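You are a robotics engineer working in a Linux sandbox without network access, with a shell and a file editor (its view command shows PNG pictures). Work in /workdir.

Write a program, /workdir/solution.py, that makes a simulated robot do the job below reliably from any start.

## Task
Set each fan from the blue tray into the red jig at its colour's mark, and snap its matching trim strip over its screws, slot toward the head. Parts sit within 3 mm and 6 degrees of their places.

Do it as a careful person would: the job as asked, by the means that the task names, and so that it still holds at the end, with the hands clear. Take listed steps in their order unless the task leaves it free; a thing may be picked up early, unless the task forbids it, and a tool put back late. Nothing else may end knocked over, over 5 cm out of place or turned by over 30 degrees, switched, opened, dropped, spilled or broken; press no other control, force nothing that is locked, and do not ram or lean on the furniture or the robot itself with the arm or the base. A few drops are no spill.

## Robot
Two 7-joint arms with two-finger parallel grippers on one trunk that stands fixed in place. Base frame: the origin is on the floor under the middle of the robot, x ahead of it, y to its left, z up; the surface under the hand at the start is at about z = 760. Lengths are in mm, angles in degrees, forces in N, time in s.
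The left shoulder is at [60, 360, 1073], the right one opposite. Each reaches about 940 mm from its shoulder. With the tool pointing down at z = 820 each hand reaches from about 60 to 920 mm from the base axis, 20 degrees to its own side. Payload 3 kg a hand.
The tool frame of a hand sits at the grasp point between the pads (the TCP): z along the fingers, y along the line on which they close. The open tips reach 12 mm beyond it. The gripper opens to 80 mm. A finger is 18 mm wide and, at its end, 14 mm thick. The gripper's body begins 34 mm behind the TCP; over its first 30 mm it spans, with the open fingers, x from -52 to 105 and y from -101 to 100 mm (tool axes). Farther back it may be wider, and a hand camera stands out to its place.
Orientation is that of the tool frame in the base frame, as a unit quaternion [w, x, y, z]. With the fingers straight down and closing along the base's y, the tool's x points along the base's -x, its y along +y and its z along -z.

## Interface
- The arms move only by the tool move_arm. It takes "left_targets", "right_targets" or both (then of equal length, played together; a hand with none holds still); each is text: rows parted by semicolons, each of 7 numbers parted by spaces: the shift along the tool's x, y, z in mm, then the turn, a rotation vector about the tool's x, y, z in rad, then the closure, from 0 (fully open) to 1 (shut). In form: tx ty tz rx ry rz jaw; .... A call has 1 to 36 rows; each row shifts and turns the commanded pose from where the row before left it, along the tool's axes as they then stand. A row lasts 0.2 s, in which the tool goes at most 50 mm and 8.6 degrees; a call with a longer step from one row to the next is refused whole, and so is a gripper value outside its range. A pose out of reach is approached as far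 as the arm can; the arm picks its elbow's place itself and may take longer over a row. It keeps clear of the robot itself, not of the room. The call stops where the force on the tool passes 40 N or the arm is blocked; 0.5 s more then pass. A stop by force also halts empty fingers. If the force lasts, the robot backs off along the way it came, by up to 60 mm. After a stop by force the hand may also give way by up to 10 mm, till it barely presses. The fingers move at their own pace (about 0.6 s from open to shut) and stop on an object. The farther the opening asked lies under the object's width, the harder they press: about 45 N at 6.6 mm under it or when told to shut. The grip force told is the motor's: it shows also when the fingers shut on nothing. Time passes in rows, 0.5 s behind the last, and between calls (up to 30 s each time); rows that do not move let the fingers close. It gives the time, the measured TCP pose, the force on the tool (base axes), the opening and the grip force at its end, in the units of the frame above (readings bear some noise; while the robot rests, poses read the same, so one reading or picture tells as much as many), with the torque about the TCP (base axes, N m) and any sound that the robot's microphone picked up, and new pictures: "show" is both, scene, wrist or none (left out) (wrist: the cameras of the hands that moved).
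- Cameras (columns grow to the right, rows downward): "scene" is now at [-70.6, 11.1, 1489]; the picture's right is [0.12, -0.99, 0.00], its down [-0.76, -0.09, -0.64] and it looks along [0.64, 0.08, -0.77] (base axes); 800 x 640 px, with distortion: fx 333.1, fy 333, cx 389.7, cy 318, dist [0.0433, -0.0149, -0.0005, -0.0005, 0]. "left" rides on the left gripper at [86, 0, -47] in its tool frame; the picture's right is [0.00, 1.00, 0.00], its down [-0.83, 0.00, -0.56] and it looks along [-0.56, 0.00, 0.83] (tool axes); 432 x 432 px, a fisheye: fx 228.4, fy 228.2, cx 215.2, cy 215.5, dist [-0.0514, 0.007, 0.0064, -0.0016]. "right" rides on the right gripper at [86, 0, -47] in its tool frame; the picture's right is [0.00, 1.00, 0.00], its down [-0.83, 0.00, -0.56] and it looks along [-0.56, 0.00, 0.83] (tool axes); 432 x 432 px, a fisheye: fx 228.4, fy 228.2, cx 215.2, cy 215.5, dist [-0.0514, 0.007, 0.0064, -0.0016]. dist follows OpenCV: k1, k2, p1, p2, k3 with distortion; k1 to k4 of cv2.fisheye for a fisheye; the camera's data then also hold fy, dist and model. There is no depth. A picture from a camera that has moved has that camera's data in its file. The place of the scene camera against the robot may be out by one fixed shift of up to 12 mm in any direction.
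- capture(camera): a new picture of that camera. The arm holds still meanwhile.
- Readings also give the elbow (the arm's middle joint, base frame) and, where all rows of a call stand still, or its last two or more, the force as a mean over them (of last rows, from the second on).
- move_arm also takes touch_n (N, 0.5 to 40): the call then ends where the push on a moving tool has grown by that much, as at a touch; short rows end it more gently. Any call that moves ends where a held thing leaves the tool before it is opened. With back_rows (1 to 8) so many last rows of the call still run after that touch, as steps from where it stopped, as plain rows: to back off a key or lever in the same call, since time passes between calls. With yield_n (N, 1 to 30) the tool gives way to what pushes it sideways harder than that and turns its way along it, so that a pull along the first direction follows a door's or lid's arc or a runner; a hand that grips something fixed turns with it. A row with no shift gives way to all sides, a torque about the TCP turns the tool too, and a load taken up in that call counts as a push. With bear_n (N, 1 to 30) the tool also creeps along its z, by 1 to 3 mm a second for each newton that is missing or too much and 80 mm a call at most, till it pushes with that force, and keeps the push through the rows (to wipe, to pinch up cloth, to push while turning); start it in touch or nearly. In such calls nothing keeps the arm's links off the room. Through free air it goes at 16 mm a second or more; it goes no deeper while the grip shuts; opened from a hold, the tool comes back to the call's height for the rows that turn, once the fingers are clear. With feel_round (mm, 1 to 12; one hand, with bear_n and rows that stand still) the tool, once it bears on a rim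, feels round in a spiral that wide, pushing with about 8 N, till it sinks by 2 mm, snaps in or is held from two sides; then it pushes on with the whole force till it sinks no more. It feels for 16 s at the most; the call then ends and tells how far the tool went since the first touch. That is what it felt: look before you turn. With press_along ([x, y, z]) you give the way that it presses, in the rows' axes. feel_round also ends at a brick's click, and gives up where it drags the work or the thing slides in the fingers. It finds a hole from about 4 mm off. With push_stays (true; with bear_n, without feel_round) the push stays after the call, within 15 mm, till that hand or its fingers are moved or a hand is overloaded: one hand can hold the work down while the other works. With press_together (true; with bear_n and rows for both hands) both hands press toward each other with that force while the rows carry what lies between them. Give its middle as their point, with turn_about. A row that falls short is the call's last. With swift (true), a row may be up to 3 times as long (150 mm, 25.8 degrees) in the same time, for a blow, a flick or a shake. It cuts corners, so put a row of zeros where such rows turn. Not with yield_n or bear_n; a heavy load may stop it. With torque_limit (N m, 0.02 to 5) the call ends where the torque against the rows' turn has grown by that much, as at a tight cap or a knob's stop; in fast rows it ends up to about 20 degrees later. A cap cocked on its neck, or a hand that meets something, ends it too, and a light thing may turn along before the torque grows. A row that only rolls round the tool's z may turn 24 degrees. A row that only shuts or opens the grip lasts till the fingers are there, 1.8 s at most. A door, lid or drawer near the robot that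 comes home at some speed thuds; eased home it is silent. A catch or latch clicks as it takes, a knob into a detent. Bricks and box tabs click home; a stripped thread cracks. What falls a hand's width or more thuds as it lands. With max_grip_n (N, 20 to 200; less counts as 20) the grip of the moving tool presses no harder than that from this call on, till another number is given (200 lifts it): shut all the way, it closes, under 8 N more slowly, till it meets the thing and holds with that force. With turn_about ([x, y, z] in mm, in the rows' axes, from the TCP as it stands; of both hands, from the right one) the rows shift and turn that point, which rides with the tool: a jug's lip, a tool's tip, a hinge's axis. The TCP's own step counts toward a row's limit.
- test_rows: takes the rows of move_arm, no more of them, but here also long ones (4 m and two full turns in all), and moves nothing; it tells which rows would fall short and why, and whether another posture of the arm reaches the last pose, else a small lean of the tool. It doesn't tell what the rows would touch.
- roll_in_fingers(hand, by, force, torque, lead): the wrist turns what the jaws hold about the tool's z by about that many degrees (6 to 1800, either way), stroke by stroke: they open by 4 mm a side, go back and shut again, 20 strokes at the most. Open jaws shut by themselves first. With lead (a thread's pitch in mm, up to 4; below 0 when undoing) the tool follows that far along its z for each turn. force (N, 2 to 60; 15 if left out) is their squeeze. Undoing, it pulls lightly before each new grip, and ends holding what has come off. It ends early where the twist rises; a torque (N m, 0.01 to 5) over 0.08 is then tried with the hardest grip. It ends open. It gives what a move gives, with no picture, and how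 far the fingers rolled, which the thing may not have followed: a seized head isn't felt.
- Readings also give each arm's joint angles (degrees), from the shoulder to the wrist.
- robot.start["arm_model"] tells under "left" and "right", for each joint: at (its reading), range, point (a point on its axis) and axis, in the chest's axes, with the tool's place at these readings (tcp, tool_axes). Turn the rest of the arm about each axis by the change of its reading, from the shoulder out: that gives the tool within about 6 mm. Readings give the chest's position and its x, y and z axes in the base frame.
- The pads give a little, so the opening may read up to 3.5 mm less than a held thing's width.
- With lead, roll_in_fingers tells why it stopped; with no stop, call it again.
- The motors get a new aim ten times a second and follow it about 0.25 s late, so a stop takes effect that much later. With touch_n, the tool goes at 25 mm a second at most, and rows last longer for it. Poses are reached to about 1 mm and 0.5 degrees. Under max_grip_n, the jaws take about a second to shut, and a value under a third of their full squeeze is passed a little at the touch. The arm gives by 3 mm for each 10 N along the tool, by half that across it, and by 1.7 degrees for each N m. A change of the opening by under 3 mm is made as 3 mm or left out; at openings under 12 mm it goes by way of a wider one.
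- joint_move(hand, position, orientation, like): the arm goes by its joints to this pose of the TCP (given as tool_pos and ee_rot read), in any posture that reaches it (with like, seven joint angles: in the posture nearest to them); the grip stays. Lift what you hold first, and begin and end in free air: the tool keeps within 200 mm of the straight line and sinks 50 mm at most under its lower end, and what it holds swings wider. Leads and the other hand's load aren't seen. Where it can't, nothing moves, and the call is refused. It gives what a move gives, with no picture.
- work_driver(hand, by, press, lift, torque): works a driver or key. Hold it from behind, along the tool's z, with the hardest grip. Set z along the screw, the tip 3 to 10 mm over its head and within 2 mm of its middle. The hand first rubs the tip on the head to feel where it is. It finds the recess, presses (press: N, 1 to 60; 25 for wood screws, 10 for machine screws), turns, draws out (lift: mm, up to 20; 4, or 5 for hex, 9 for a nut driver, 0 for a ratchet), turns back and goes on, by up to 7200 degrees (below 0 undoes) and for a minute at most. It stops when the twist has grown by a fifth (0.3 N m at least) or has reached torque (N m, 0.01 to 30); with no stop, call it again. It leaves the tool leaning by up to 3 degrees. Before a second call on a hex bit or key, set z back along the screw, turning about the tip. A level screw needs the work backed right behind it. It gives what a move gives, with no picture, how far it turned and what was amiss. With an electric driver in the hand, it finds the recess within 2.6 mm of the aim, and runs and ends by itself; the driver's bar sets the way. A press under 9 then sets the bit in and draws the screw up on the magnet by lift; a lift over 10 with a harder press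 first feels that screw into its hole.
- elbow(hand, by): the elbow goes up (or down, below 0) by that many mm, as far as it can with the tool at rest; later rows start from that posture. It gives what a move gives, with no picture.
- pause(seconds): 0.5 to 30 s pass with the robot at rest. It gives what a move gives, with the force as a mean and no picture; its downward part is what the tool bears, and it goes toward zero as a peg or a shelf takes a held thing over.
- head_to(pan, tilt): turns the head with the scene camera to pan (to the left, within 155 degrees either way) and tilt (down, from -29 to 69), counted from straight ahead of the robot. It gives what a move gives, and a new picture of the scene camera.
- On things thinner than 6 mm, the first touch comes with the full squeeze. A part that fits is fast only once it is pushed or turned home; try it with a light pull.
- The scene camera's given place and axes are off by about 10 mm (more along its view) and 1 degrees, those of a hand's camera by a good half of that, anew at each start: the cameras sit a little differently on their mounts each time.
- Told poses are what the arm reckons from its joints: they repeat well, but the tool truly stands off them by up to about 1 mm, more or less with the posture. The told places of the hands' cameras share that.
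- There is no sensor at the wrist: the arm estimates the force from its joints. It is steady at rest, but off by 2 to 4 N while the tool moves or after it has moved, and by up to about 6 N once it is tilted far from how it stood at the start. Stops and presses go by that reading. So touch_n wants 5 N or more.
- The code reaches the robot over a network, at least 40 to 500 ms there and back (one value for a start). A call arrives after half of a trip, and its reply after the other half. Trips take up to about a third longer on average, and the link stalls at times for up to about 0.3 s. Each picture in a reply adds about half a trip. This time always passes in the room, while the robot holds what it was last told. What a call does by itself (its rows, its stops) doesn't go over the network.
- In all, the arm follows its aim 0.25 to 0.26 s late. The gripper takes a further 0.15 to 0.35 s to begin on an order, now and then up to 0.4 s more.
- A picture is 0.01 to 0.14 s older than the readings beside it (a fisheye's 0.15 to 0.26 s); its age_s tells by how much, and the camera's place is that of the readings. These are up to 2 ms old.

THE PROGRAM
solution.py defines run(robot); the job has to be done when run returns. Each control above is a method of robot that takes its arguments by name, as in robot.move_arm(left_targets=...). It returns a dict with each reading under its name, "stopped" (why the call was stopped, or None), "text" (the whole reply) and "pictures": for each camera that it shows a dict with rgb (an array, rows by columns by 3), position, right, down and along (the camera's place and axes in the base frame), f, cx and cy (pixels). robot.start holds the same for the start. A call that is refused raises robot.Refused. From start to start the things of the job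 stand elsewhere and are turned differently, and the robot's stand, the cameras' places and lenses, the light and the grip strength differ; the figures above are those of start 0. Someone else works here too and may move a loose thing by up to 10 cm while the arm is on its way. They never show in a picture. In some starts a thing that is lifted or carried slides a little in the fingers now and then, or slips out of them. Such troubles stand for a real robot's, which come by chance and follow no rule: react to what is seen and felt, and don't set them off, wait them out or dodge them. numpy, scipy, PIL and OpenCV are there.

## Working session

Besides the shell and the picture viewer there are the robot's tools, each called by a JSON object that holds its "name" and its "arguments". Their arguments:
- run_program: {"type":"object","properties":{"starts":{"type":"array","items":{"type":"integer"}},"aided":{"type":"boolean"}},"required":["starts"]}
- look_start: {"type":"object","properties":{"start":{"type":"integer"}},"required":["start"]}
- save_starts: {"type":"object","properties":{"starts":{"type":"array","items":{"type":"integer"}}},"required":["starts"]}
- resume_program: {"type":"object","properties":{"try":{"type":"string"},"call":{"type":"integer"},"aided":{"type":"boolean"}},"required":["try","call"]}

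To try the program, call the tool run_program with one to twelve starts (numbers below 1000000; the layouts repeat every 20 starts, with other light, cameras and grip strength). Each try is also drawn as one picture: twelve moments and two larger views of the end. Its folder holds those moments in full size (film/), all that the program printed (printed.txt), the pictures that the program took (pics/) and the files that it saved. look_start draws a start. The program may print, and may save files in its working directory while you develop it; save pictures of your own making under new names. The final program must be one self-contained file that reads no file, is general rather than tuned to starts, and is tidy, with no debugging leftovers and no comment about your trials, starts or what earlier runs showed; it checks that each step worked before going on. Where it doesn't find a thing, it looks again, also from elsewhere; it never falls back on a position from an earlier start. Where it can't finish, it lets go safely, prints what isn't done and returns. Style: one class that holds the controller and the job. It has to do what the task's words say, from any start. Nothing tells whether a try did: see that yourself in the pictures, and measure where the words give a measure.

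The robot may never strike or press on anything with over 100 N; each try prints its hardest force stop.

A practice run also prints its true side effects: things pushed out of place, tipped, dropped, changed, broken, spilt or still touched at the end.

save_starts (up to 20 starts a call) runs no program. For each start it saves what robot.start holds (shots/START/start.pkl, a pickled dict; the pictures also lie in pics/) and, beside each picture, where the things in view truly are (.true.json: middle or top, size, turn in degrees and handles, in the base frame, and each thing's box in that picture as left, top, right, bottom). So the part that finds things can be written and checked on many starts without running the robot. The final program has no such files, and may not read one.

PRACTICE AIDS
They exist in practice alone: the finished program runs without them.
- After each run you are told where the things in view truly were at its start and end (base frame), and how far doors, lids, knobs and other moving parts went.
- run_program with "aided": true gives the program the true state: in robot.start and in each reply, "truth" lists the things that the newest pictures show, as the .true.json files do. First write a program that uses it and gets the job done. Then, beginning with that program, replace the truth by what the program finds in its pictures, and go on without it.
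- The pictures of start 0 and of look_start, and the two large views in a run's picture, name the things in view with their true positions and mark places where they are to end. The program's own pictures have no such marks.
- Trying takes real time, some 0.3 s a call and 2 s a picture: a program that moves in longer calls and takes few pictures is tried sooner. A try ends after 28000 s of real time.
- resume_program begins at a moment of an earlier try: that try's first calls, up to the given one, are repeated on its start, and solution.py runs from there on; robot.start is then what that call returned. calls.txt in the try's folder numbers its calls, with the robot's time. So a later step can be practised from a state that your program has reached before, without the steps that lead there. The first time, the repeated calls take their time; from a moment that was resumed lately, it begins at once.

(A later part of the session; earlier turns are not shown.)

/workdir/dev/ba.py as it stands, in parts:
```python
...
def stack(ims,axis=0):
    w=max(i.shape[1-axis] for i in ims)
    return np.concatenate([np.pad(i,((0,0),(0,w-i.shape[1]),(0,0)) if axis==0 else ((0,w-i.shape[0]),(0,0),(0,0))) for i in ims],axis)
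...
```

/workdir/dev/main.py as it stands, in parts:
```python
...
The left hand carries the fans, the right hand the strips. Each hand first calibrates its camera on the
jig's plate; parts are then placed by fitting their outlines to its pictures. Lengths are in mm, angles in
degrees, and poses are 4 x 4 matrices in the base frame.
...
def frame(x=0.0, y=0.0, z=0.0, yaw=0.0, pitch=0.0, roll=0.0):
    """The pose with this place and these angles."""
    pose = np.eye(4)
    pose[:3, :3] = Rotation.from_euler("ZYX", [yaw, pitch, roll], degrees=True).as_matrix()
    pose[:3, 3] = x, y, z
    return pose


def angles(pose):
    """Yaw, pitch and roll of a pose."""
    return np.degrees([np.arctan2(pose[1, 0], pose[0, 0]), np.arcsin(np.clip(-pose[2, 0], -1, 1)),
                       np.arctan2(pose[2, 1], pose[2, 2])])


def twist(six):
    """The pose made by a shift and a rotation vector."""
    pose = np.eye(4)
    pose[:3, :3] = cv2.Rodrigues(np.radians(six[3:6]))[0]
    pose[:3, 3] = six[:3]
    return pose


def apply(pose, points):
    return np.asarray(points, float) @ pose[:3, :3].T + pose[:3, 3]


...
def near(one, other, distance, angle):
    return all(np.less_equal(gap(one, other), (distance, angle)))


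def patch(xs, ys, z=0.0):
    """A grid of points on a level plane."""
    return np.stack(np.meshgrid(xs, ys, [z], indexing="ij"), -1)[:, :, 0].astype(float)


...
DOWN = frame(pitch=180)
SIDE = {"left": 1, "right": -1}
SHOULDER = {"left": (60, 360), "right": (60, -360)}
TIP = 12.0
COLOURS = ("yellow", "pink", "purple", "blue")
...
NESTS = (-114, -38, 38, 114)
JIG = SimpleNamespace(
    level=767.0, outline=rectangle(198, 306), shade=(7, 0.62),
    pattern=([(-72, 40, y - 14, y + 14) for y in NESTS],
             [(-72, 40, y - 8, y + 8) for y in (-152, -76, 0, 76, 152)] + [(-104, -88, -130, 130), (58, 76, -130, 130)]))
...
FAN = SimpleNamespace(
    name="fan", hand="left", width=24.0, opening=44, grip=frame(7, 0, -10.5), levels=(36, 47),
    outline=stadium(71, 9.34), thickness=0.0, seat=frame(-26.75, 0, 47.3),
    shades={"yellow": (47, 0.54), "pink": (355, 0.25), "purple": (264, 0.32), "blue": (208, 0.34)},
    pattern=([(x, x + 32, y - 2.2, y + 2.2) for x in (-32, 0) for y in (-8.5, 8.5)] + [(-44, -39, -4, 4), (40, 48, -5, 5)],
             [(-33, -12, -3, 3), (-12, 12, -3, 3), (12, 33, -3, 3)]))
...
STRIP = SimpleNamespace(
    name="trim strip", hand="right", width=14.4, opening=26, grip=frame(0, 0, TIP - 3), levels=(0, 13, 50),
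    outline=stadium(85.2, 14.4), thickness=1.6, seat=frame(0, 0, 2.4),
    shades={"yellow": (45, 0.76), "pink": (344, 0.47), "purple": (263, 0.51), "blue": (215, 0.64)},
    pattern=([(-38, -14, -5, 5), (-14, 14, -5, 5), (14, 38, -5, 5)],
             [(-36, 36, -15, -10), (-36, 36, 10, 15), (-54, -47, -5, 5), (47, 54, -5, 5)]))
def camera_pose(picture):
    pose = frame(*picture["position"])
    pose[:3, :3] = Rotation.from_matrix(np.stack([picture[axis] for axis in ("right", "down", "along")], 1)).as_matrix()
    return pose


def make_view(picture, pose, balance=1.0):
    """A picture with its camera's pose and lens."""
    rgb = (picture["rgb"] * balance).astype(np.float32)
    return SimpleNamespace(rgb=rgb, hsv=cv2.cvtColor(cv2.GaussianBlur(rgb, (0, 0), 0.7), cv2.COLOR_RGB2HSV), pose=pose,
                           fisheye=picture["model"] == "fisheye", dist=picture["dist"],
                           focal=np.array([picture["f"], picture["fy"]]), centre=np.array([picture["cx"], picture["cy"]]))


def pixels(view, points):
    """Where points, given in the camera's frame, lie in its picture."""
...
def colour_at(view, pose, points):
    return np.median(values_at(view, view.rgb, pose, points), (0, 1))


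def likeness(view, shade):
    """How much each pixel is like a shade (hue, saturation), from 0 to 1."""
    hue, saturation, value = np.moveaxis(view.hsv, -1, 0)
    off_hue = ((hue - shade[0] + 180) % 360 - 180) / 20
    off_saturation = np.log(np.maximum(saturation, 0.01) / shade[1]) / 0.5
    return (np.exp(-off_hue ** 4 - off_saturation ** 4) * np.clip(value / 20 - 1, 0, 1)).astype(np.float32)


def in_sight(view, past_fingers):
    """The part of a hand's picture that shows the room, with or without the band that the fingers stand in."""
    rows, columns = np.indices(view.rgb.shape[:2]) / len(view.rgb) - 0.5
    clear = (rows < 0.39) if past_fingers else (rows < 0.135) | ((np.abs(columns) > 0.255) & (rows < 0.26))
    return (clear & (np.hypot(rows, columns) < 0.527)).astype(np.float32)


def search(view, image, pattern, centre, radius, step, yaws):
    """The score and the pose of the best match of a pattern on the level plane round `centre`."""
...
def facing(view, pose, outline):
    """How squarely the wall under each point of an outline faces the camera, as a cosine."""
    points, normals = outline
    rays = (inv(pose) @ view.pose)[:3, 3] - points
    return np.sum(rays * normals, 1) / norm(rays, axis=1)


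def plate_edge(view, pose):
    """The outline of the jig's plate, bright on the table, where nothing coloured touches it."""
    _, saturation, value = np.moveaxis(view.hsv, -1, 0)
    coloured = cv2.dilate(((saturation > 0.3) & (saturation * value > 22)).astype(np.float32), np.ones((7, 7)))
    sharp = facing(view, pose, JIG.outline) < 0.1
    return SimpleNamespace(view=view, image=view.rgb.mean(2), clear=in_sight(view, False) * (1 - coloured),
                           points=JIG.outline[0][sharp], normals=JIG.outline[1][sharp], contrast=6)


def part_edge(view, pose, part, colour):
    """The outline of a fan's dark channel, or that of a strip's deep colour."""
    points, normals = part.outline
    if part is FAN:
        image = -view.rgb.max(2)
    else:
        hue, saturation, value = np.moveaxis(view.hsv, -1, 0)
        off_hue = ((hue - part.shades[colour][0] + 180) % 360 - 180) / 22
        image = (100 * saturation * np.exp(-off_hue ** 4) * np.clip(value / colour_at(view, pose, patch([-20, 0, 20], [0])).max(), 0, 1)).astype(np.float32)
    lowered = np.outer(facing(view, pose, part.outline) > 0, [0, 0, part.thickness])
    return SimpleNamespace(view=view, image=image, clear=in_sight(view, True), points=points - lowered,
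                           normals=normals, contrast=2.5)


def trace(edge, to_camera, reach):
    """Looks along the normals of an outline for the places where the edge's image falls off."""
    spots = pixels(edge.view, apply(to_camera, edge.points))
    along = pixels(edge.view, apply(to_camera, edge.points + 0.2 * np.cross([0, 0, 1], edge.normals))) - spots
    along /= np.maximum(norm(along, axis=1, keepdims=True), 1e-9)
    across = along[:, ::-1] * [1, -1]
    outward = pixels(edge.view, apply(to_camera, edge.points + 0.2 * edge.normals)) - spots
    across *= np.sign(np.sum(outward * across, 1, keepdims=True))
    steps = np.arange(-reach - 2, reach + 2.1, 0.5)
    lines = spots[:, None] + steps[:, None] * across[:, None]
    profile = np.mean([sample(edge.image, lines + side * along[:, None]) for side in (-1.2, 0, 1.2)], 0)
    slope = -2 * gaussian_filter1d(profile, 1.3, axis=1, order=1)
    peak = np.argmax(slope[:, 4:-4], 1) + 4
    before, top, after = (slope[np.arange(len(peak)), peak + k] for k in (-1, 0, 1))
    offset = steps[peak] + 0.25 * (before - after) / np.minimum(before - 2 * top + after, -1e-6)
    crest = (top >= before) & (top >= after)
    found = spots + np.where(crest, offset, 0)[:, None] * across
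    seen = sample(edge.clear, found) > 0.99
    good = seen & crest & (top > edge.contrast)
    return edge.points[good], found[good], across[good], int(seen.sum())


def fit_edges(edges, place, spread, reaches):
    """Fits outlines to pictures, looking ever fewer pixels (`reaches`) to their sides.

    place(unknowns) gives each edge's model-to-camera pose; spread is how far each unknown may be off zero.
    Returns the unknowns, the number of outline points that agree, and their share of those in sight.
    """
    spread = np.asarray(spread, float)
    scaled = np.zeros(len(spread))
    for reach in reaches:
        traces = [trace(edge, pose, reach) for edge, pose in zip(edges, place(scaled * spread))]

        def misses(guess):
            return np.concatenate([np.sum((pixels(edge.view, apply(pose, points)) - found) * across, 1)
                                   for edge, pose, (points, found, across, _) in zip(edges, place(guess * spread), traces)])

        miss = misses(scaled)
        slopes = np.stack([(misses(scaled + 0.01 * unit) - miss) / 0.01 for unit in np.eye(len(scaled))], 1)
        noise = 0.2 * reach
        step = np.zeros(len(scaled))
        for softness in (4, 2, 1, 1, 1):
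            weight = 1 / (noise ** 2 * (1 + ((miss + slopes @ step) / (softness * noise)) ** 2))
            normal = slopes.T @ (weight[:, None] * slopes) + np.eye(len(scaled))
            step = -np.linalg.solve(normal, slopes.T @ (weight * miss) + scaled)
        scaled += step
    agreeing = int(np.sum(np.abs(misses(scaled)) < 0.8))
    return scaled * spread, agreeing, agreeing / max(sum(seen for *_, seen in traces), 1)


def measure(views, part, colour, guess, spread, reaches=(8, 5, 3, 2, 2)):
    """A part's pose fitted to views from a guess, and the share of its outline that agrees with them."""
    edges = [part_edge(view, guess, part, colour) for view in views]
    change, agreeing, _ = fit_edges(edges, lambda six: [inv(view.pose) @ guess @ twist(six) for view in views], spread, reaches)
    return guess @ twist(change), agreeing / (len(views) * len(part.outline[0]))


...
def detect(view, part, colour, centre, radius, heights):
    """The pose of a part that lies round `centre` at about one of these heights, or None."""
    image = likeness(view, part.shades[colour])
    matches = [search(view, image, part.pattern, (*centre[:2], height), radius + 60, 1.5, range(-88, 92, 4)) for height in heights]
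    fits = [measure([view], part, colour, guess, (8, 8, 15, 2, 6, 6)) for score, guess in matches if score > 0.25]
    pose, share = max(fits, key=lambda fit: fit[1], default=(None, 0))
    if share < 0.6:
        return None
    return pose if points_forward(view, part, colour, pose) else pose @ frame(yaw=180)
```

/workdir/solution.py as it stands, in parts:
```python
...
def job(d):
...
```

View /workdir/view/sheet.png

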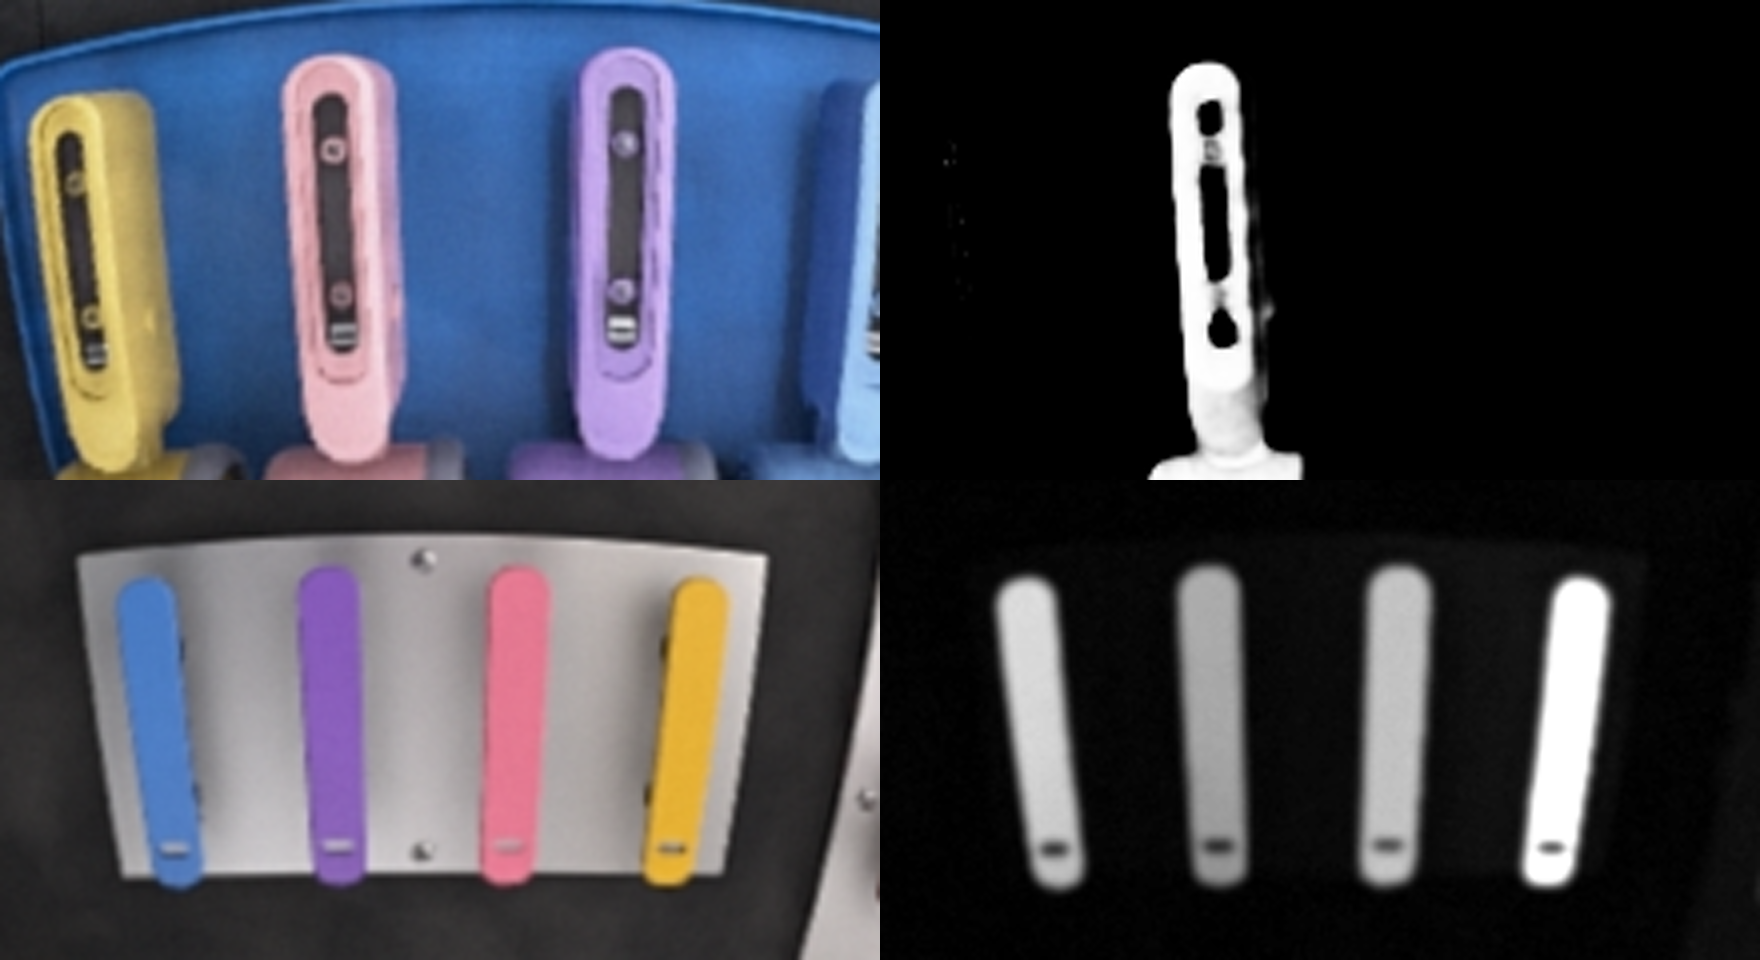

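```bash
cd /workdir/dev; python - <<'E'
s=open('main.py').read()
a=s.index('def part_edge');b=s.index('def trace')
s=s[:a]+'''def part_edge(view, pose, part, colour):
    """The outline of a fan's dark channel, or that of a strip's deep colour."""
    _, saturation, value = np.moveaxis(view.hsv, -1, 0)
    phases = np.radians([0, 120, 240]) - np.radians(part.shades[colour][0])
    along, across = (view.rgb @ wave(phases).astype(np.float32) for wave in (np.cos, np.sin))
    depth = along - np.maximum(np.abs(across) - 0.2 * np.abs(along), 0)
    points, normals = part.outline
    lowered = np.outer(facing(view, pose, part.outline) > 0, [0, 0, part.thickness])
    return SimpleNamespace(view=view, image=-(view.rgb.mean(2) + FW * depth) if part is FAN else np.maximum(depth, 0),
                           clear=in_sight(view, True), points=points - lowered, normals=normals, contrast=2.5)


'''.replace('FW','2')+s[b:]
s=s.replace('''    image = likeness(view, part.shades[colour])
    matches = [''','''    image = likeness(view, part.shades[colour])
    if part is FAN:
        value = view.rgb.mean(2) + 1
        image *= (value / cv2.dilate(value, np.ones((9, 9)))) ** 2
    matches = [''')
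s=s.replace("(8, 8, 15, 2, 6, 6)) for","(4, 4, 8, 1, 3, 4), (4, 3, 2, 2)) for")
s=s.replace("    _, saturation, value = np.moveaxis(view.hsv, -1, 0)\n    phases","    phases")
open('main.py','w').write(s)
E
python t_det.py | awk '{print}' | cut -c1-90
```

```text
start11 tray yel [-40.6  -3.   11.7  -0.1  -2.7   1.2] 1.0 [] 0.2
start11 tray pin [-40.5  -1.5  14.8  -0.1  -1.7   0.1] 0.99 [] 0.2
start11 tray pur [-41.1  -1.7  15.4   0.5  -2.2  -0.1] 1.0 [] 0.2
start11 tray blu [-40.5  -1.1  13.6   0.5  -3.2  -1.5] 1.0 [] 0.2
start11 fan bl blu [-41.   -0.9  15.3   0.3  -2.7  -0. ] 1.0 [] 0.2
start11 fan pi pin [-41.   -1.1  14.7   0.4  -3.8  -0.1] 1.0 [] 0.2
start11 holder yel [ 2.2  0.5 -0.9 -0.9 -3.  -0.4] 1.0 [] 0.2
start11 holder pin [ 1.5 -1.   2.9  0.2 -0.2 -0.1] 1.0 [] 0.2
start11 holder pur [ 1.4 -0.9  4.5  0.1  1.1 -0.1] 1.0 [] 0.2
start11 holder blu [ 2.2 -1.4  1.8  0.5 -1.  -0.1] 1.0 [] 0.3
start11 strip yel [ 1.5 -0.7  3.1  0.3 -0.  -0.1] 1.0 [] 0.2
start11 strip pin [ 1.7 -0.5  3.3  0.1  0.2  0.1] 1.0 [] 0.2
start13 tray yel [-41.8  -0.1  15.6  -1.5  -1.2   0.4] 1.0 [] 0.2
start13 tray pin [-42.    0.2  16.4  -0.7  -1.9   0.1] 0.96 [] 0.2
start13 tray pur [-41.9  -0.9  17.8  -0.   -0.8   0. ] 1.0 [] 0.2
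start13 tray blu [-41.4  -1.   15.4   0.1  -2.3  -0.8] 1.0 [] 0.2
start13 fan bl blu [-41.3  -0.5  16.1  -0.4  -2.8   0.1] 1.0 [] 0.2
start13 fan pi pin [-41.8   0.4  15.8  -0.4  -3.2  -0.1] 1.0 [] 0.2
start13 holder yel [ 1.9  1.1 -1.6 -0.9 -2.5 -0.1] 1.0 [] 0.2
start13 holder pin [ 0.7 -0.2  3.  -0.1  0.4  0. ] 1.0 [] 0.2
start13 holder pur [ 0.5 -0.2  3.2 -0.2  0.4 -0. ] 1.0 [] 0.2
start13 holder blu [ 1.1 -0.8  1.   0.2 -0.6 -0.1] 1.0 [] 0.2
start13 strip yel [ 1.   0.1  3.1 -0.   0.4 -0.1] 1.0 [] 0.2
start13 strip pin [ 1.  -0.   2.7  0.  -0.1  0.2] 1.0 [] 0.2
start17 tray yel [-41.5  -0.9  11.8   0.2  -3.    1.4] 1.0 [] 0.2
start17 tray pink None []
start17 tray pur [-42.3   0.2  14.9   0.4  -1.9  -0.1] 1.0 [] 0.2
start17 tray blu [-41.8   0.6  13.7   0.8  -2.7  -1.2] 1.0 [] 0.2
start17 fan bl blu [-41.7  -0.2  15.1   0.4  -3.5   0.1] 1.0 [] 0.2
start17 fan pi pin [-41.8   1.   14.1   0.3  -4.8   0.1] 1.0 [] 0.2
start17 holder yel [ 0.3  1.4 -1.1 -0.6 -1.8 -0.1] 1.0 [] 0.2
start17 holder pin [-1.   0.1  3.3  0.   0.6 -0.1] 1.0 [] 0.2
start17 holder pur [-1.3  0.4  4.6 -0.1  1.4 -0. ] 1.0 [] 0.2
start17 holder blu [-0.1 -0.6  0.7  0.4 -1.1 -0. ] 1.0 [] 0.2
start17 strip yel [-0.6  0.   3.3  0.   0.1  0.1] 1.0 [] 0.2
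start17 strip pin [-0.6  0.2  3.6 -0.1  0.2 -0.1] 1.0 [] 0.2
_start2 tray yel [-41.5   0.3  14.7  -0.7  -2.1   0.6] 1.0 [] 0.2
_start2 tray pin [-42.1   0.5  16.1  -0.3  -1.5   0.1] 0.97 [] 0.2
_start2 tray pur [-41.5   0.2  16.8   0.2  -1.2   0. ] 1.0 [] 0.2
_start2 tray blu [-41.6   0.8  14.4   0.1  -2.9  -0.7] 0.97 [] 0.2
_start2 fan bl blu [-41.8   0.7  15.9  -0.1  -2.8   0.1] 1.0 [] 0.2
_start2 fan pi pin [-42.2   0.2  15.6  -0.1  -2.8   0. ] 1.0 [] 0.2
_start2 holder yel [ 2.2  1.2 -3.2 -1.  -3.3 -0.3] 1.0 [] 0.2
_start2 holder pin [ 0.8 -0.4  1.2 -0.3 -1.6  0. ] 1.0 [] 0.2
_start2 holder pur [ 0.2 -0.3  3.3 -0.1  0.2  0. ] 1.0 [] 0.2
_start2 holder blu [ 1.4 -1.2 -0.3  0.5 -1.7  0.1] 1.0 [] 0.2
_start2 strip yel [ 0.7 -0.6  2.1  0.1 -0.4 -0.1] 1.0 [] 0.2
_start2 strip pin [ 0.4 -0.1  3.4 -0.2  0.7  0.2] 1.0 [] 0.2
_start6 tray yel [-41.7  -0.2  14.6  -1.6  -1.6   0.6] 1.0 [] 0.2
_start6 tray pin [-42.4  -0.1  15.8  -1.   -1.7   0.1] 0.99 [] 0.2
_start6 tray pur [-42.   -0.8  17.8  -0.3   0.2   0. ] 0.99 [] 0.2
_start6 tray blu [-41.3  -1.   15.6  -0.   -1.8  -0.3] 0.99 [] 0.2
_start6 fan bl blu [-41.8   0.   16.1  -0.7  -2.4   0. ] 1.0 [] 0.2
_start6 fan pi pin [-42.3   0.7  15.8  -0.6  -3.    0.2] 1.0 [] 0.2
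_start6 holder yel [ 1.2  1.1 -2.5 -1.3 -3.3 -0.3] 1.0 [] 0.2
_start6 holder pin [-0.3 -0.6  2.5 -0.2 -0.1 -0. ] 1.0 [] 0.2
_start6 holder pur [-0.4 -0.6  2.5  0.1 -0.2  0. ] 1.0 [] 0.2
_start6 holder blu [ 0.1 -1.1  0.9  0.3 -1.2 -0. ] 1.0 [] 0.3
_start6 strip yel [-0.2 -1.   3.  -0.1 -0.2  0.2] 1.0 [] 0.2
_start6 strip pin [-0.4 -0.5  3.7 -0.4  0.5  0.1] 1.0 [] 0.3
_start9 tray yel [-41.3  -2.2  13.5  -0.1  -2.7   1.1] 1.0 [] 0.2
_start9 tray pin [-41.3  -1.6  14.7  -0.1  -2.1   0.2] 1.0 [] 0.2
_start9 tray pur [-42.   -1.7  16.2   0.3  -1.9  -0. ] 1.0 [] 0.2
_start9 tray blu [-41.5  -1.3  14.4   0.6  -2.3  -0.8] 1.0 [] 0.2
_start9 fan bl blu [-41.5  -0.8  14.8   0.2  -3.5  -0. ] 1.0 [] 0.2
_start9 fan pi pin [-41.6  -0.5  15.4   0.3  -3.1   0. ] 1.0 [] 0.2
_start9 holder yel [ 1.6  0.9 -2.5 -1.  -2.5 -0.1] 1.0 [] 0.2
_start9 holder pin [ 0.1 -0.8  2.8 -0.   0.6  0. ] 1.0 [] 0.2
_start9 holder pur [-0.2 -0.5  3.5 -0.1  0.9 -0. ] 1.0 [] 0.3
_start9 holder blu [ 0.7 -1.1  0.6  0.3 -0.9 -0.1] 1.0 [] 0.3
_start9 strip yel [ 0.6 -0.5  2.8 -0.1  0.1 -0.1] 1.0 [] 0.2
_start9 strip pin [ 0.3 -0.1  3.5 -0.3  0.6 -0.2] 1.0 [] 0.2
```

```bash
cd /workdir/dev; python - <<'E'
s=open('main.py').read()
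s=s.replace('''    if part is FAN:
        value = view.rgb.mean(2) + 1
        image *= (value / cv2.dilate(value, np.ones((9, 9)))) ** 2
''','''    standing_out = view.rgb.mean(2) + 1 if part is FAN else view.hsv[..., 1] + 0.01
    image *= (standing_out / cv2.dilate(standing_out, np.ones((11, 11)))) ** 2
''')
s=s.replace('"pink": (355, 0.25)','"pink": (355, 0.23)').replace("shade[1]) / 0.5","shade[1]) / 0.65").replace("thickness=1.6","thickness=0.8")
a=s.index('def fit_edges');b=s.index('def measure')
s=s[:a]+'''def fit_edges(edges, place, spread, reaches):
    """Fits outlines to pictures, looking ever fewer pixels (`reaches`) to their sides.

    place(unknowns) gives each edge's model-to-camera pose, and spread is how far each unknown may be off zero.
    Blur may swell an outline by a fraction of a pixel, which is fitted too.
    Returns the unknowns, the number of outline points that agree, and the number of those in sight.
    """
    spread = np.r_[spread, 0.3]
    scaled = np.zeros(len(spread))
    for reach in reaches:
        traces = [trace(edge, pose, reach) for edge, pose in zip(edges, place((scaled * spread)[:-1]))]

        def misses(guess):
            *unknowns, swell = guess * spread
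            return np.concatenate([np.sum((pixels(edge.view, apply(pose, points)) - found) * across, 1) + swell
                                   for edge, pose, (points, found, across, _) in zip(edges, place(unknowns), traces)])

        miss = misses(scaled)
        slopes = np.stack([(misses(scaled + 0.01 * unit) - miss) / 0.01 for unit in np.eye(len(scaled))], 1)
        noise = 0.2 * reach
        step = np.zeros(len(scaled))
        for softness in (4, 2, 1, 1, 1):
            weight = 1 / (noise ** 2 * (1 + ((miss + slopes @ step) / (softness * noise)) ** 2))
            normal = slopes.T @ (weight[:, None] * slopes) + np.eye(len(scaled))
            step = -np.linalg.solve(normal, slopes.T @ (weight * miss) + scaled)
        scaled += step
    return (scaled * spread)[:-1], int(np.sum(np.abs(misses(scaled)) < 0.8)), sum(seen for *_, seen in traces)


'''+s[b:]
open('main.py','w').write(s)
E
cat > job.py <<'E'


def level(pose):
    """The pose without its roll."""
    yaw, pitch, _ = angles(pose)
    return frame(*pose[:3, 3], yaw, pitch)


def raised(pose, by):
    return frame(z=by) @ pose


class FanJob:
    """The controller of the two arms, and the job."""

    def __init__(self, robot):
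        self.robot = robot
        self.reading = robot.start
        self.closure = dict.fromkeys(SIDE, 0.0)
        self.mount = {hand: inv(self.tool(hand)) @ camera_pose(robot.start["pictures"][hand]) for hand in SIDE}
        self.balance = dict.fromkeys(SIDE, 1.0)
        self.jig = {}
        self.nest = {}
        self.seen = {}
        self.fans = {}
        self.snapped = set()

    # Moving and looking

    def tool(self, hand):
        w, x, y, z = self.reading[f"{hand}_ee_rot"]
        pose = frame(*self.reading[f"{hand}_tool_pos"])
        pose[:3, :3] = Rotation.from_quat([x, y, z, w]).as_matrix()
        return pose

    def send(self, hand, rows, **options):
        """Plays rows of shifts and turns; tells whether they were stopped."""
        for first in range(0, len(rows), 36):
            text = "; ".join(" ".join(f"{number:.5f}" for number in (*row, self.closure[hand])) for row in rows[first:first + 36])
            self.reading = self.robot.move_arm(**{f"{hand}_targets": text}, **options)
            if self.reading["stopped"]:
                return True
        return False

    def move(self, hand, pose, step=40.0, rest=0, **options):
        """Takes the tool straight to a pose; tells whether it was stopped on the way."""
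        way = inv(self.tool(hand)) @ pose
        shift, turn = way[:3, 3], Rotation.from_matrix(way[:3, :3]).as_rotvec()
        count = int(max(norm(shift) / step, np.degrees(norm(turn)) / 8)) + 1
        rows = [(*Rotation.from_rotvec(-turn * k / count).apply(shift / count), *(turn / count)) for k in range(count)]
        return self.send(hand, rows + [(0,) * 6] * rest, **options)

    def fingers(self, hand, opening):
        """Takes the fingers to an opening and gives the one that they reach."""
        self.closure[hand] = 1 - opening / 80
        self.send(hand, [(0,) * 6] * 5)
        return self.reading[f"{hand}_gripper_width"]

    def lift(self, hand, by, step=25.0):
        return self.move(hand, raised(self.tool(hand), by), step)

    def travel(self, hand, pose, step=40.0):
        """Goes to a pose, or to above it, keeping clear of all that lies on the table."""
        height = JIG.level + 115
        here = self.tool(hand)
        if norm((here - pose)[:2, 3]) > 25 and here[2, 3] < height - 15 and self.lift(hand, height - here[2, 3]):
            return True
        return norm((here - pose)[:2, 3]) > 25 and pose[2, 3] < height - 15 and self.move(hand, raised(pose, height - pose[2, 3]), step)

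    def look(self, hand, pose=None):
        """A view from the hand's camera, taken from a pose of the tool or from where it stands."""
        if pose is not None:
            self.travel(hand, pose)
            self.move(hand, pose, rest=1)
        picture = self.robot.capture(camera=hand)["pictures"][hand]
        view = make_view(picture, self.tool(hand) @ self.mount[hand], self.balance[hand])
        view.tool = self.tool(hand)
        return view

    def park(self, hand):
        """Takes a hand up and out to its own side."""
        pose = frame(420, self.jig[hand][1, 3] + 400 * SIDE[hand], 1020) @ DOWN
        self.travel(hand, pose)
        self.move(hand, pose)

    def lean(self, hand, pose):
        """The forward lean of the tool that brings a far place within easy reach."""
        return frame(pitch=-np.interp(norm(pose[:2, 3] - SHOULDER[hand]), (740, 800), (0, 11)))

    # The jig

    def find_jig(self):
        """Finds the jig roughly with the scene camera."""
        picture = self.robot.start["pictures"]["scene"]
        for pan in (0, 30, -30, None):
            view = make_view(picture, camera_pose(picture))
            score, pose = search(view, likeness(view, JIG.shade), JIG.pattern, (550, 0, JIG.level + 13), 600, 4, range(-88, 92, 4))
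            if score > 0.7:
                self.jig = {hand: raised(pose, -13) for hand in SIDE}
                return
            if pan is None:
                raise RuntimeError("the jig is not in sight")
            for hand, side in SIDE.items():
                self.move(hand, frame(350, 520 * side, 1080) @ DOWN)
            picture = self.robot.head_to(pan=pan, tilt=50)["pictures"]["scene"]

    def fit_camera(self, hand, views, reaches, height_spread):
        """Fits the camera's place on the hand and the plate's pose to views of the plate."""
        jig, mount = self.jig[hand], self.mount[hand]
        for view in views:
            view.pose = view.tool @ mount
        spread = [8, 8, 12, 0.8, 0.8, 0.8, 12, 12, height_spread, 0.1, 0.1, 2] + [0.25, 0.25, 0.25, 0.05, 0.05, 0.05] * len(views)

        def place(x):
            return [inv(view.pose @ twist(x[12 + 6 * k:]) @ twist(x[:6])) @ jig @ twist(x[6:12]) for k, view in enumerate(views)]

        change, agreeing, seen = fit_edges([plate_edge(view, jig) for view in views], place, spread, reaches)
        self.mount[hand], self.jig[hand] = mount @ twist(change[:6]), jig @ twist(change[6:12])
        return agreeing / max(seen, 1)

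    def calibrate(self, hand):
        """Looks at the plate from several sides and touches it, to learn where it and the camera truly are."""
        side = SIDE[hand]
        self.closure[hand] = 1.0
        views = [self.look(hand, self.jig[hand] @ frame(10, 0, 170) @ DOWN)]
        centre = raised(self.jig[hand], 13)[:3, 3]
        score, pose = search(views[0], likeness(views[0], JIG.shade), JIG.pattern, centre, 240, 2,
                             angles(self.jig[hand])[0] + np.arange(-8, 9))
        if score < 0.5:
            raise RuntimeError("the jig is not under the hand")
        self.jig[hand] = raised(pose, -13)
        self.fit_camera(hand, views, (16, 8, 4, 2), 10)
        for spot in (frame(0, 0, 120, 70 * side), frame(10, 110 * side, 130), frame(0, 0, 120, -70 * side), frame(72, 76 * side, 55)):
            views.append(self.look(hand, self.jig[hand] @ spot @ DOWN))
            self.fit_camera(hand, views, (24, 14, 8, 4, 2), 10)
        if not self.move(hand, raised(self.tool(hand), -80), step=3, touch_n=7):
            raise RuntimeError("the jig's plate is not where it was seen")
        missed = self.tool(hand)[2, 3] - TIP - self.jig[hand][2, 3]
        self.lift(hand, 100)
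        self.jig[hand] = raised(self.jig[hand], missed)
        self.mount[hand] = frame(z=-missed) @ self.mount[hand]
        if self.fit_camera(hand, views, (6, 3, 2, 2), 0.05) < 0.8:
            raise RuntimeError("the hand's camera could not be calibrated")
        for view in views:
            view.pose = view.tool @ self.mount[hand]
        grey = colour_at(views[-1], self.jig[hand], patch(range(55, 90, 5), range(-60, 61, 10)))
        self.balance[hand] = grey.mean() / grey
        return views[0]

    def read_marks(self, hand, view):
        """Gives each colour the nest whose mark has it."""
        marks = [self.balance[hand] * colour_at(view, self.jig[hand], patch(range(-94, -85), range(y - 12, y + 13, 2))) for y in NESTS]
        hues = cv2.cvtColor(np.float32([marks]), cv2.COLOR_RGB2HSV)[0, :, 0]
        for colour in COLOURS:
            off = np.abs((hues - FAN.shades[colour][0] + 180) % 360 - 180)
            if off.min() < 25:
                self.nest[colour] = NESTS[np.argmin(off)]

    def seat(self, hand, colour):
        """The pose of a fan that lies home in its nest."""
        return self.jig[hand] @ frame(y=self.nest[colour]) @ FAN.seat

    # Finding and taking parts

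    def heights(self, part):
        return self.jig[part.hand][2, 3] + np.array(part.levels)

    def survey(self, part, colour):
        """Looks over the table from one place after another until a part is in sight."""
        hand = part.hand
        for ahead, aside in ((0, 320), (0, 140), (0, 480), (0, -40), (100, 240), (100, 0), (-90, 240), (-90, 0)):
            spot = self.jig[hand] @ frame(ahead, aside * SIDE[hand], 210)
            view = self.look(hand, spot @ DOWN)
            for other in COLOURS:
                if other == colour or (part.name, other) not in self.seen:
                    pose = detect(view, part, other, spot[:3, 3], 200, self.heights(part))
                    if pose is not None:
                        self.seen[part.name, other] = pose
                        if other == colour:
                            found = pose
            if (part.name, colour) in self.seen:
                return self.seen[part.name, colour]
        raise RuntimeError(f"the {colour} {part.name} is not in sight")

    def approach(self, part, colour, grip):
        """Brings the open fingers over a part and gives its pose, or None if it is no longer there."""
        hand = part.hand
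        pose = self.seen.pop((part.name, colour), None)
        if pose is None:
            pose = self.survey(part, colour)
        self.seen.pop((part.name, colour), None)
        for _ in range(4):
            flat = frame(*pose[:3, 3], angles(pose)[0])
            above = self.look(hand, raised(flat @ grip, 75))
            pose = detect(above, part, colour, pose[:3, 3], 110, [pose[2, 3], *self.heights(part)])
            if pose is None:
                return None
            if not near(flat, frame(*pose[:3, 3], angles(pose)[0]), 15, 10):
                continue
            close = self.look(hand, raised(level(pose) @ grip, 32 if part is FAN else 14))
            pose, share = measure([above, close], part, colour, pose, (3, 3, 5, 1, 4, 3))
            if share > 0.7:
                return pose
        return None

    def in_hand(self, part, colour, view, held):
        """The held part's pose in the tool's frame as a view shows it, or None."""
        pose, share = measure([view], part, colour, view.tool @ held, (3, 0.5, 3, 0.5, 4, 1))
        return inv(view.tool) @ pose if share > 0.5 else None

    def holds(self, part):
        return part.width - 4 < self.reading[f"{part.hand}_gripper_width"] < part.width + 1.5

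    def take(self, part, colour):
        """Grips a part and gives its pose in the tool's frame, or None if that failed."""
        hand = part.hand
        grip = part.grip @ self.lean(hand, self.seat(hand, colour)) @ DOWN
        self.closure[hand] = 1 - part.opening / 80
        pose = self.approach(part, colour, grip)
        if pose is None:
            return None
        goal = level(pose) @ grip
        self.move(hand, goal, step=5, touch_n=8)
        if near(self.tool(hand), goal, 2.5, 3):
            self.fingers(hand, 0)
            if self.holds(part):
                held = inv(self.tool(hand)) @ pose
                held[1, 3] = 0
                return held
            self.fingers(hand, part.opening)
        self.seen[part.name, colour] = pose
        self.lift(hand, 60)
        return None

    # The job

    def set_fan(self, colour):
        """One go at setting a fan into its nest."""
        hand = FAN.hand
        held = self.take(FAN, colour)
        if held is None:
            return
        self.look(hand)
        self.lift(hand, 90)
        seat = self.seat(hand, colour)
        view = self.look(hand, raised(seat, 24) @ inv(held))
        self.in_hand(FAN, colour, view, held)
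        self.move(hand, raised(seat, -3) @ inv(held), step=2.5, touch_n=8)
        self.fingers(hand, FAN.opening)
        view = self.look(hand, raised(self.tool(hand), 75))
        pose = detect(view, FAN, colour, seat[:3, 3], 40, [seat[2, 3]])
        if pose is not None and near(pose, seat, 2.5, 3):
            self.fans[colour] = pose
        elif pose is not None:
            self.seen[FAN.name, colour] = pose

    def lay_strip(self, colour, fan):
        """One go at laying a strip into its fan's seat."""
        hand = STRIP.hand
        held = self.take(STRIP, colour)
        if held is None:
            return
        self.look(hand)
        self.lift(hand, 90)
        seat = fan @ STRIP.seat
        view = self.look(hand, frame(0, -38, 45) @ seat @ inv(held))
        self.in_hand(STRIP, colour, view, held)
        measure([view], FAN, colour, fan, (2, 2, 1, 0.5, 1, 1))
        self.move(hand, raised(seat, 24) @ inv(held))
        view = self.look(hand, raised(seat, 14) @ inv(held))
        self.in_hand(STRIP, colour, view, held)
        self.move(hand, raised(seat, 2) @ inv(held), step=4, touch_n=8)
        self.look(hand)
        self.fingers(hand, 21)
        view = self.look(hand, raised(self.tool(hand), 70))
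        measure([view], STRIP, colour, raised(seat, 1), (3, 3, 1, 0.5, 1, 3))
        self.fingers(hand, 0)
        pressed = seat @ frame(-10, 0, TIP) @ self.lean(hand, seat) @ DOWN
        self.move(hand, raised(pressed, 6))
        self.move(hand, raised(pressed, -14), step=1.5, touch_n=28)
        if "snap" in str(self.reading.get("heard")):
            self.snapped.add(colour)
        self.lift(hand, 20)
        view = self.look(hand, raised(pressed, 70))
        measure([view], STRIP, colour, seat, (3, 3, 1, 0.5, 1, 3))

    def work(self):
        self.find_jig()
        self.park("left")
        self.calibrate("right")
        self.park("right")
        self.read_marks("left", self.calibrate("left"))
        for colour in COLOURS:
            for _ in range(2):
                if colour not in self.fans:
                    self.set_fan(colour)
        self.park("left")
        for colour in COLOURS:
            if colour in self.fans:
                seat = self.seat("right", colour)
                lean = self.lean("right", seat)
                views = [self.look("right", seat @ frame(x, 0, z) @ lean @ DOWN) for x, z in ((10, 70), (0, 30))]
                fan, share = measure(views, FAN, colour, seat, (2, 2, 2, 0.5, 1, 1))
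                self.lay_strip(colour, level(fan))
        self.park("right")

    def run(self):
        try:
            self.work()
        except (RuntimeError, self.robot.Refused) as trouble:
            print("Stopped:", trouble)
        print(self.snapped)


def run(robot):
    FanJob(robot).run()
E
cat > debug.py <<'E'


# ---- debug layer
import pickle as _pk, sys as _sys, time as _time, traceback as _tb
np.set_printoptions(precision=2, suppress=True, linewidth=220)
_LOG = open('log.txt', 'w'); _REC = []; _JOB = [None]
def _six(p): return 'None' if p is None else str(np.r_[p[:3, 3], angles(p)])
def _log(*a): print(*a, file=_LOG, flush=True)
def _rel(p, hand):
    j = _JOB[0].jig.get(hand)
    return p if j is None or p is None else inv(j) @ p
def _who(): return '<'.join(f.name for f in _tb.extract_stack()[-3::-1][:4] if not f.name.startswith('_') and f.name not in ('run', 'work', '<module>', '<listcomp>'))
_measure, _detect = measure, detect
def measure(views, part, colour, guess, spread, *a):
    pose, share = _measure(views, part, colour, guess, spread, *a)
    who = _who()
    if not who.startswith('detect'):
        _log('  measure', who, part.name[-5:], colour, [v.n for v in views], 'pose', _six(_rel(pose, views[0].hand)), 'vs guess', _six(inv(guess) @ pose), round(share, 2))
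    return pose, share
def detect(view, part, colour, *a, **k):
    pose = _detect(view, part, colour, *a, **k)
    _log('  detect', _who(), part.name[-5:], colour, view.n, _six(_rel(pose, view.hand)))
    return pose
_Base = FanJob
class FanJob(_Base):
    def __init__(s, robot):
        _JOB[0] = s; _Base.__init__(s, robot); s.calls = 0; s.goal = None
    def move(s, hand, pose, *a, **k):
        s.goal = pose
        return _Base.move(s, hand, pose, *a, **k)
    def send(s, hand, rows, **o):
        r = _Base.send(s, hand, rows, **o); l = s.reading; s.calls += 1
        err = '' if s.goal is None else 'err ' + str(np.r_[(s.tool(hand) - s.goal)[:3, 3], angles(s.tool(hand) @ inv(s.goal))].round(1))
        s.goal = None
        extra = [x for x in l['text'].split('\n') if x.split(':')[0] not in s.robot.start and 'mean force' not in x and not x.startswith('stopped') and 'joints allow' not in x]
        _log(f"#{s.calls} t={l['time_s']} {hand[0]} {_who()} {_rel(s.tool(hand), hand)[:3, 3].round(1)} F={l[hand + '_contact_force']} w={l[hand + '_gripper_width']} {err} {l['stopped'] or ''} {extra or ''}")
        return r
    def look(s, hand, *a, **k):
        got = {}
        capture = s.robot.capture
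        class R:
            def __getattr__(_, n): return getattr(robot, n)
            def capture(_, **kw):
                got.update(capture(**kw)); return got
        robot = s.robot; s.robot = R()
        try: v = _Base.look(s, hand, *a, **k)
        finally: s.robot = robot
        s.calls += 1; v.n = len(_REC); v.hand = hand
        _REC.append(dict(pic=got['pictures'][hand], truth=got.get('truth'), hand=hand, tool=v.tool, pose=v.pose.copy(), who=_who(), balance=s.balance[hand], jig=s.jig[hand].copy()))
        _log(f'#{s.calls} picture', v.n, _who())
        return v
    def fit_camera(s, hand, views, *a):
        r = _Base.fit_camera(s, hand, views, *a)
        _log('  camera', hand, len(views), s.mount[hand][:3, 3], 'jig', _six(s.jig[hand]), round(r, 2))
        return r
    def run(s):
        try: _Base.run(s)
        finally: _pk.dump(_REC, open('log.pkl', 'wb'))
E
cat > build.sh <<'E'
#!/bin/sh
cd /workdir/dev; cat main.py job.py $1 > ../solution.py; python -c "import ast;ast.parse(open('../solution.py').read())"
E
chmod +x build.sh; ./build.sh debug.py; python t_det.py | grep -c None;  python t_det.py | grep -E "start17|start2" | cut -c1-90
```

```text
1
start17 tray yel [-42.1   1.1  16.1  -0.6  -1.2   0.1] 1.0 [] 0.2
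start17 tray pink None []
start17 tray pur [-42.5  -0.   16.4   0.6  -1.   -0. ] 1.0 [] 0.2
start17 tray blu [-42.3  -1.1  17.4   1.4  -1.3  -0.1] 1.0 [] 0.2
start17 fan bl blu [-41.7  -0.2  15.5   0.4  -3.    0.1] 1.0 [] 0.2
start17 fan pi pin [-41.9   0.9  14.8   0.3  -3.9  -0. ] 1.0 [] 0.2
start17 holder yel [ 0.3  1.3 -1.1 -0.6 -1.6 -0. ] 1.0 [] 0.2
start17 holder pin [-0.5  0.3  1.5 -0.1 -0.5 -0. ] 1.0 [] 0.2
start17 holder pur [-0.2 -0.   0.7  0.1 -0.9 -0.1] 1.0 [] 0.2
start17 holder blu [ 0.1 -0.8 -0.2  0.4 -1.4 -0. ] 1.0 [] 0.2
start17 strip yel [-0.7  0.   3.5  0.   0.1 -0. ] 1.0 [] 0.2
start17 strip pin [-0.7  0.5  3.8 -0.3  0.7 -0.5] 1.0 [] 0.2
_start2 tray yel [-41.9   1.4  17.2  -1.3  -0.8   0.1] 1.0 [] 0.2
_start2 tray pin [-42.3   0.6  16.9  -0.4  -1.    0. ] 0.97 [] 0.2
_start2 tray pur [-41.5   0.2  16.6   0.2  -1.4   0. ] 1.0 [] 0.2
_start2 tray blu [-42.   -0.3  16.5   0.6  -2.   -0.1] 0.99 [] 0.2
_start2 fan bl blu [-41.8   0.7  16.1  -0.1  -2.6   0.1] 1.0 [] 0.2
_start2 fan pi pin [-42.2   0.2  16.   -0.1  -2.4   0. ] 1.0 [] 0.2
_start2 holder yel [ 1.6  0.4 -1.  -0.5 -1.7 -0. ] 1.0 [] 0.2
_start2 holder pin [ 0.7 -0.5  1.5 -0.2 -1.5  0. ] 1.0 [] 0.2
_start2 holder pur [ 0.6 -0.5  1.8 -0.  -0.8  0. ] 1.0 [] 0.2
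_start2 holder blu [ 1.1 -0.8  0.6  0.2 -0.9 -0. ] 1.0 [] 0.2
_start2 strip yel [ 0.5 -0.6  3.3  0.1  0.5 -0.1] 1.0 [] 0.2
_start2 strip pin [ 0.3  0.4  4.3 -0.7  1.8 -0.4] 1.0 [] 0.2
```

{"name": "run_program", "arguments": {"starts": [0,2], "aided": true}}

```text
start 0: the program ran to its end; ended at 396 s after 256 calls; force stops 0; side effects: none; picture: runs/007_start0/film.png
truly, at the start (base frame, mm): pink tray fan middle [502.0, 347.0, 789.0], turned 1.0 degrees; blue tray fan middle [499.0, 495.0, 789.0], turned 1.0 degrees; yellow tray fan middle [504.0, 273.0, 789.0], turned 1.0 degrees; purple tray fan middle [500.0, 421.0, 789.0], turned 1.0 degrees; pink trim strip middle [495.0, -253.0, 777.0], turned 0.0 degrees; blue trim strip middle [495.0, -341.0, 777.0], turned 0.0 degrees; yellow trim strip middle [495.0, -209.0, 777.0], turned 0.0 degrees; purple trim strip middle [495.0, -297.0, 777.0], turned 0.0 degrees; carton flap middle [777.0, -110.0, 950.0], turned to -0.0 degrees (shut 0.0, open 150.0); trim strip middle [715.0, 315.0, 801.0], turned 0.0 degrees; trim strip middle [715.0, 140.0, 801.0], turned 0.0 degrees; fan carton middle [780.0, -110.0, 855.0], turned -90.0 degrees; finished hand fan middle [726.0, 315.0, 783.0], turned 0.0 degrees; fan tray middle [502.0, 384.0, 767.0], turned -89.0 degrees; finished hand fan middle [726.0, 140.0, 783.0], turned 0.0 degrees; batch card middle [720.0, -270.0, 760.0], turned -90.0 degrees
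truly, at the end (base frame, mm): pink tray fan middle [518.0, 114.0, 797.0], turned 0.0 degrees; blue tray fan middle [518.0, 38.0, 797.0], turned 0.0 degrees; yellow tray fan middle [518.0, -38.0, 797.0], turned 0.0 degrees; purple tray fan middle [518.0, -114.0, 797.0], turned 0.0 degrees; pink trim strip middle [477.0, 114.0, 813.0], turned 0.0 degrees; blue trim strip middle [477.0, 38.0, 813.0], turned 0.0 degrees; yellow trim strip middle [477.0, -38.0, 813.0], turned 0.0 degrees; purple trim strip middle [477.0, -114.0, 813.0], turned 0.0 degrees; fan tray middle [502.0, 384.0, 767.0], turned -89.0 degrees; trim strip middle [715.0, 315.0, 801.0], turned 0.0 degrees; finished hand fan middle [726.0, 315.0, 783.0], turned 0.0 degrees; batch card middle [720.0, -270.0, 760.0], turned -90.0 degrees
truly, parts that move: carton flap turns from 0 (shut) to 150 (open) degrees: -0 at the start, -0 to -0 on the way, -0 at the end; carton flap turns from 0 (shut) to 150 (open) degrees: -0 at the start, -0 to -0 on the way, -0 at the end; carton flap turns from 0 (shut) to 150 (open) degrees: 125 at the start, 125 to 125 on the way, 125 at the end; fan head turns from 0 (shut) to 80 (open) degrees: 0 at the start, 0 to 0 on the way, 0 at the end; top pedestal drawer slides from 0 (shut) to 455 (open) mm: 0 at the start, 0 to 0 on the way, 0 at the end; fan impeller turns from 0 (shut) to 360 (open) degrees: 0 at the start, 0 to 0 on the way, 0 at the end; fan head turns from 0 (shut) to 80 (open) degrees: 0 at the start, 0 to 0 on the way, 0 at the end; fan head turns from 0 (shut) to 80 (open) degrees: 0 at the start, 0 to 0 on the way, 0 at the end
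{'blue', 'pink', 'yellow', 'purple'}

start 2: the program ran to its end; ended at 368 s after 260 calls; force stops 0; side effects: none; picture: runs/007_start2/film.png
truly, at the start (base frame, mm): pink tray fan middle [649.0, 214.0, 789.0], turned -9.0 degrees; blue tray fan middle [672.0, 360.0, 789.0], turned -9.0 degrees; yellow tray fan middle [637.0, 141.0, 789.0], turned -9.0 degrees; purple tray fan middle [660.0, 287.0, 789.0], turned -9.0 degrees; pink trim strip middle [645.0, -353.0, 777.0], turned 0.0 degrees; blue trim strip middle [645.0, -441.0, 777.0], turned 0.0 degrees; yellow trim strip middle [645.0, -309.0, 777.0], turned 0.0 degrees; purple trim strip middle [645.0, -397.0, 777.0], turned 0.0 degrees; fan tray middle [656.0, 251.0, 767.0], turned -99.0 degrees; trim strip middle [865.0, 215.0, 801.0], turned 0.0 degrees; trim strip middle [865.0, 40.0, 801.0], turned 0.0 degrees; finished hand fan middle [876.0, 215.0, 783.0], turned 0.0 degrees; finished hand fan middle [876.0, 40.0, 783.0], turned 0.0 degrees; carton flap middle [927.0, -210.0, 950.0], turned to -0.0 degrees (shut 0.0, open 150.0)
truly, at the end (base frame, mm): pink tray fan middle [668.0, 14.0, 797.0], turned 0.0 degrees; blue tray fan middle [668.0, -62.0, 797.0], turned 0.0 degrees; yellow tray fan middle [669.0, -138.0, 797.0], turned 0.0 degrees; purple tray fan middle [668.0, -214.0, 797.0], turned 0.0 degrees; pink trim strip middle [627.0, 14.0, 813.0], turned 0.0 degrees; blue trim strip middle [627.0, -62.0, 813.0], turned 0.0 degrees; yellow trim strip middle [644.0, -309.0, 777.0], turned 0.0 degrees; purple trim strip middle [627.0, -214.0, 813.0], turned 0.0 degrees; fan tray middle [656.0, 251.0, 767.0], turned -99.0 degrees
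truly, parts that move: carton flap turns from 0 (shut) to 150 (open) degrees: -0 at the start, -0 to -0 on the way, -0 at the end; carton flap turns from 0 (shut) to 150 (open) degrees: -0 at the start, -0 to -0 on the way, -0 at the end; carton flap turns from 0 (shut) to 150 (open) degrees: 125 at the start, 125 to 125 on the way, 125 at the end; fan head turns from 0 (shut) to 80 (open) degrees: 0 at the start, 0 to 0 on the way, 0 at the end; top pedestal drawer slides from 0 (shut) to 455 (open) mm: 0 at the start, 0 to 0 on the way, 0 at the end; fan impeller turns from 0 (shut) to 360 (open) degrees: 0 at the start, 0 to 0 on the way, 0 at the end; fan head turns from 0 (shut) to 80 (open) degrees: 0 at the start, 0 to 0 on the way, 0 at the end; fan head turns from 0 (shut) to 80 (open) degrees: 0 at the start, 0 to 0 on the way, 0 at the end
{'pink', 'blue', 'purple'}
```

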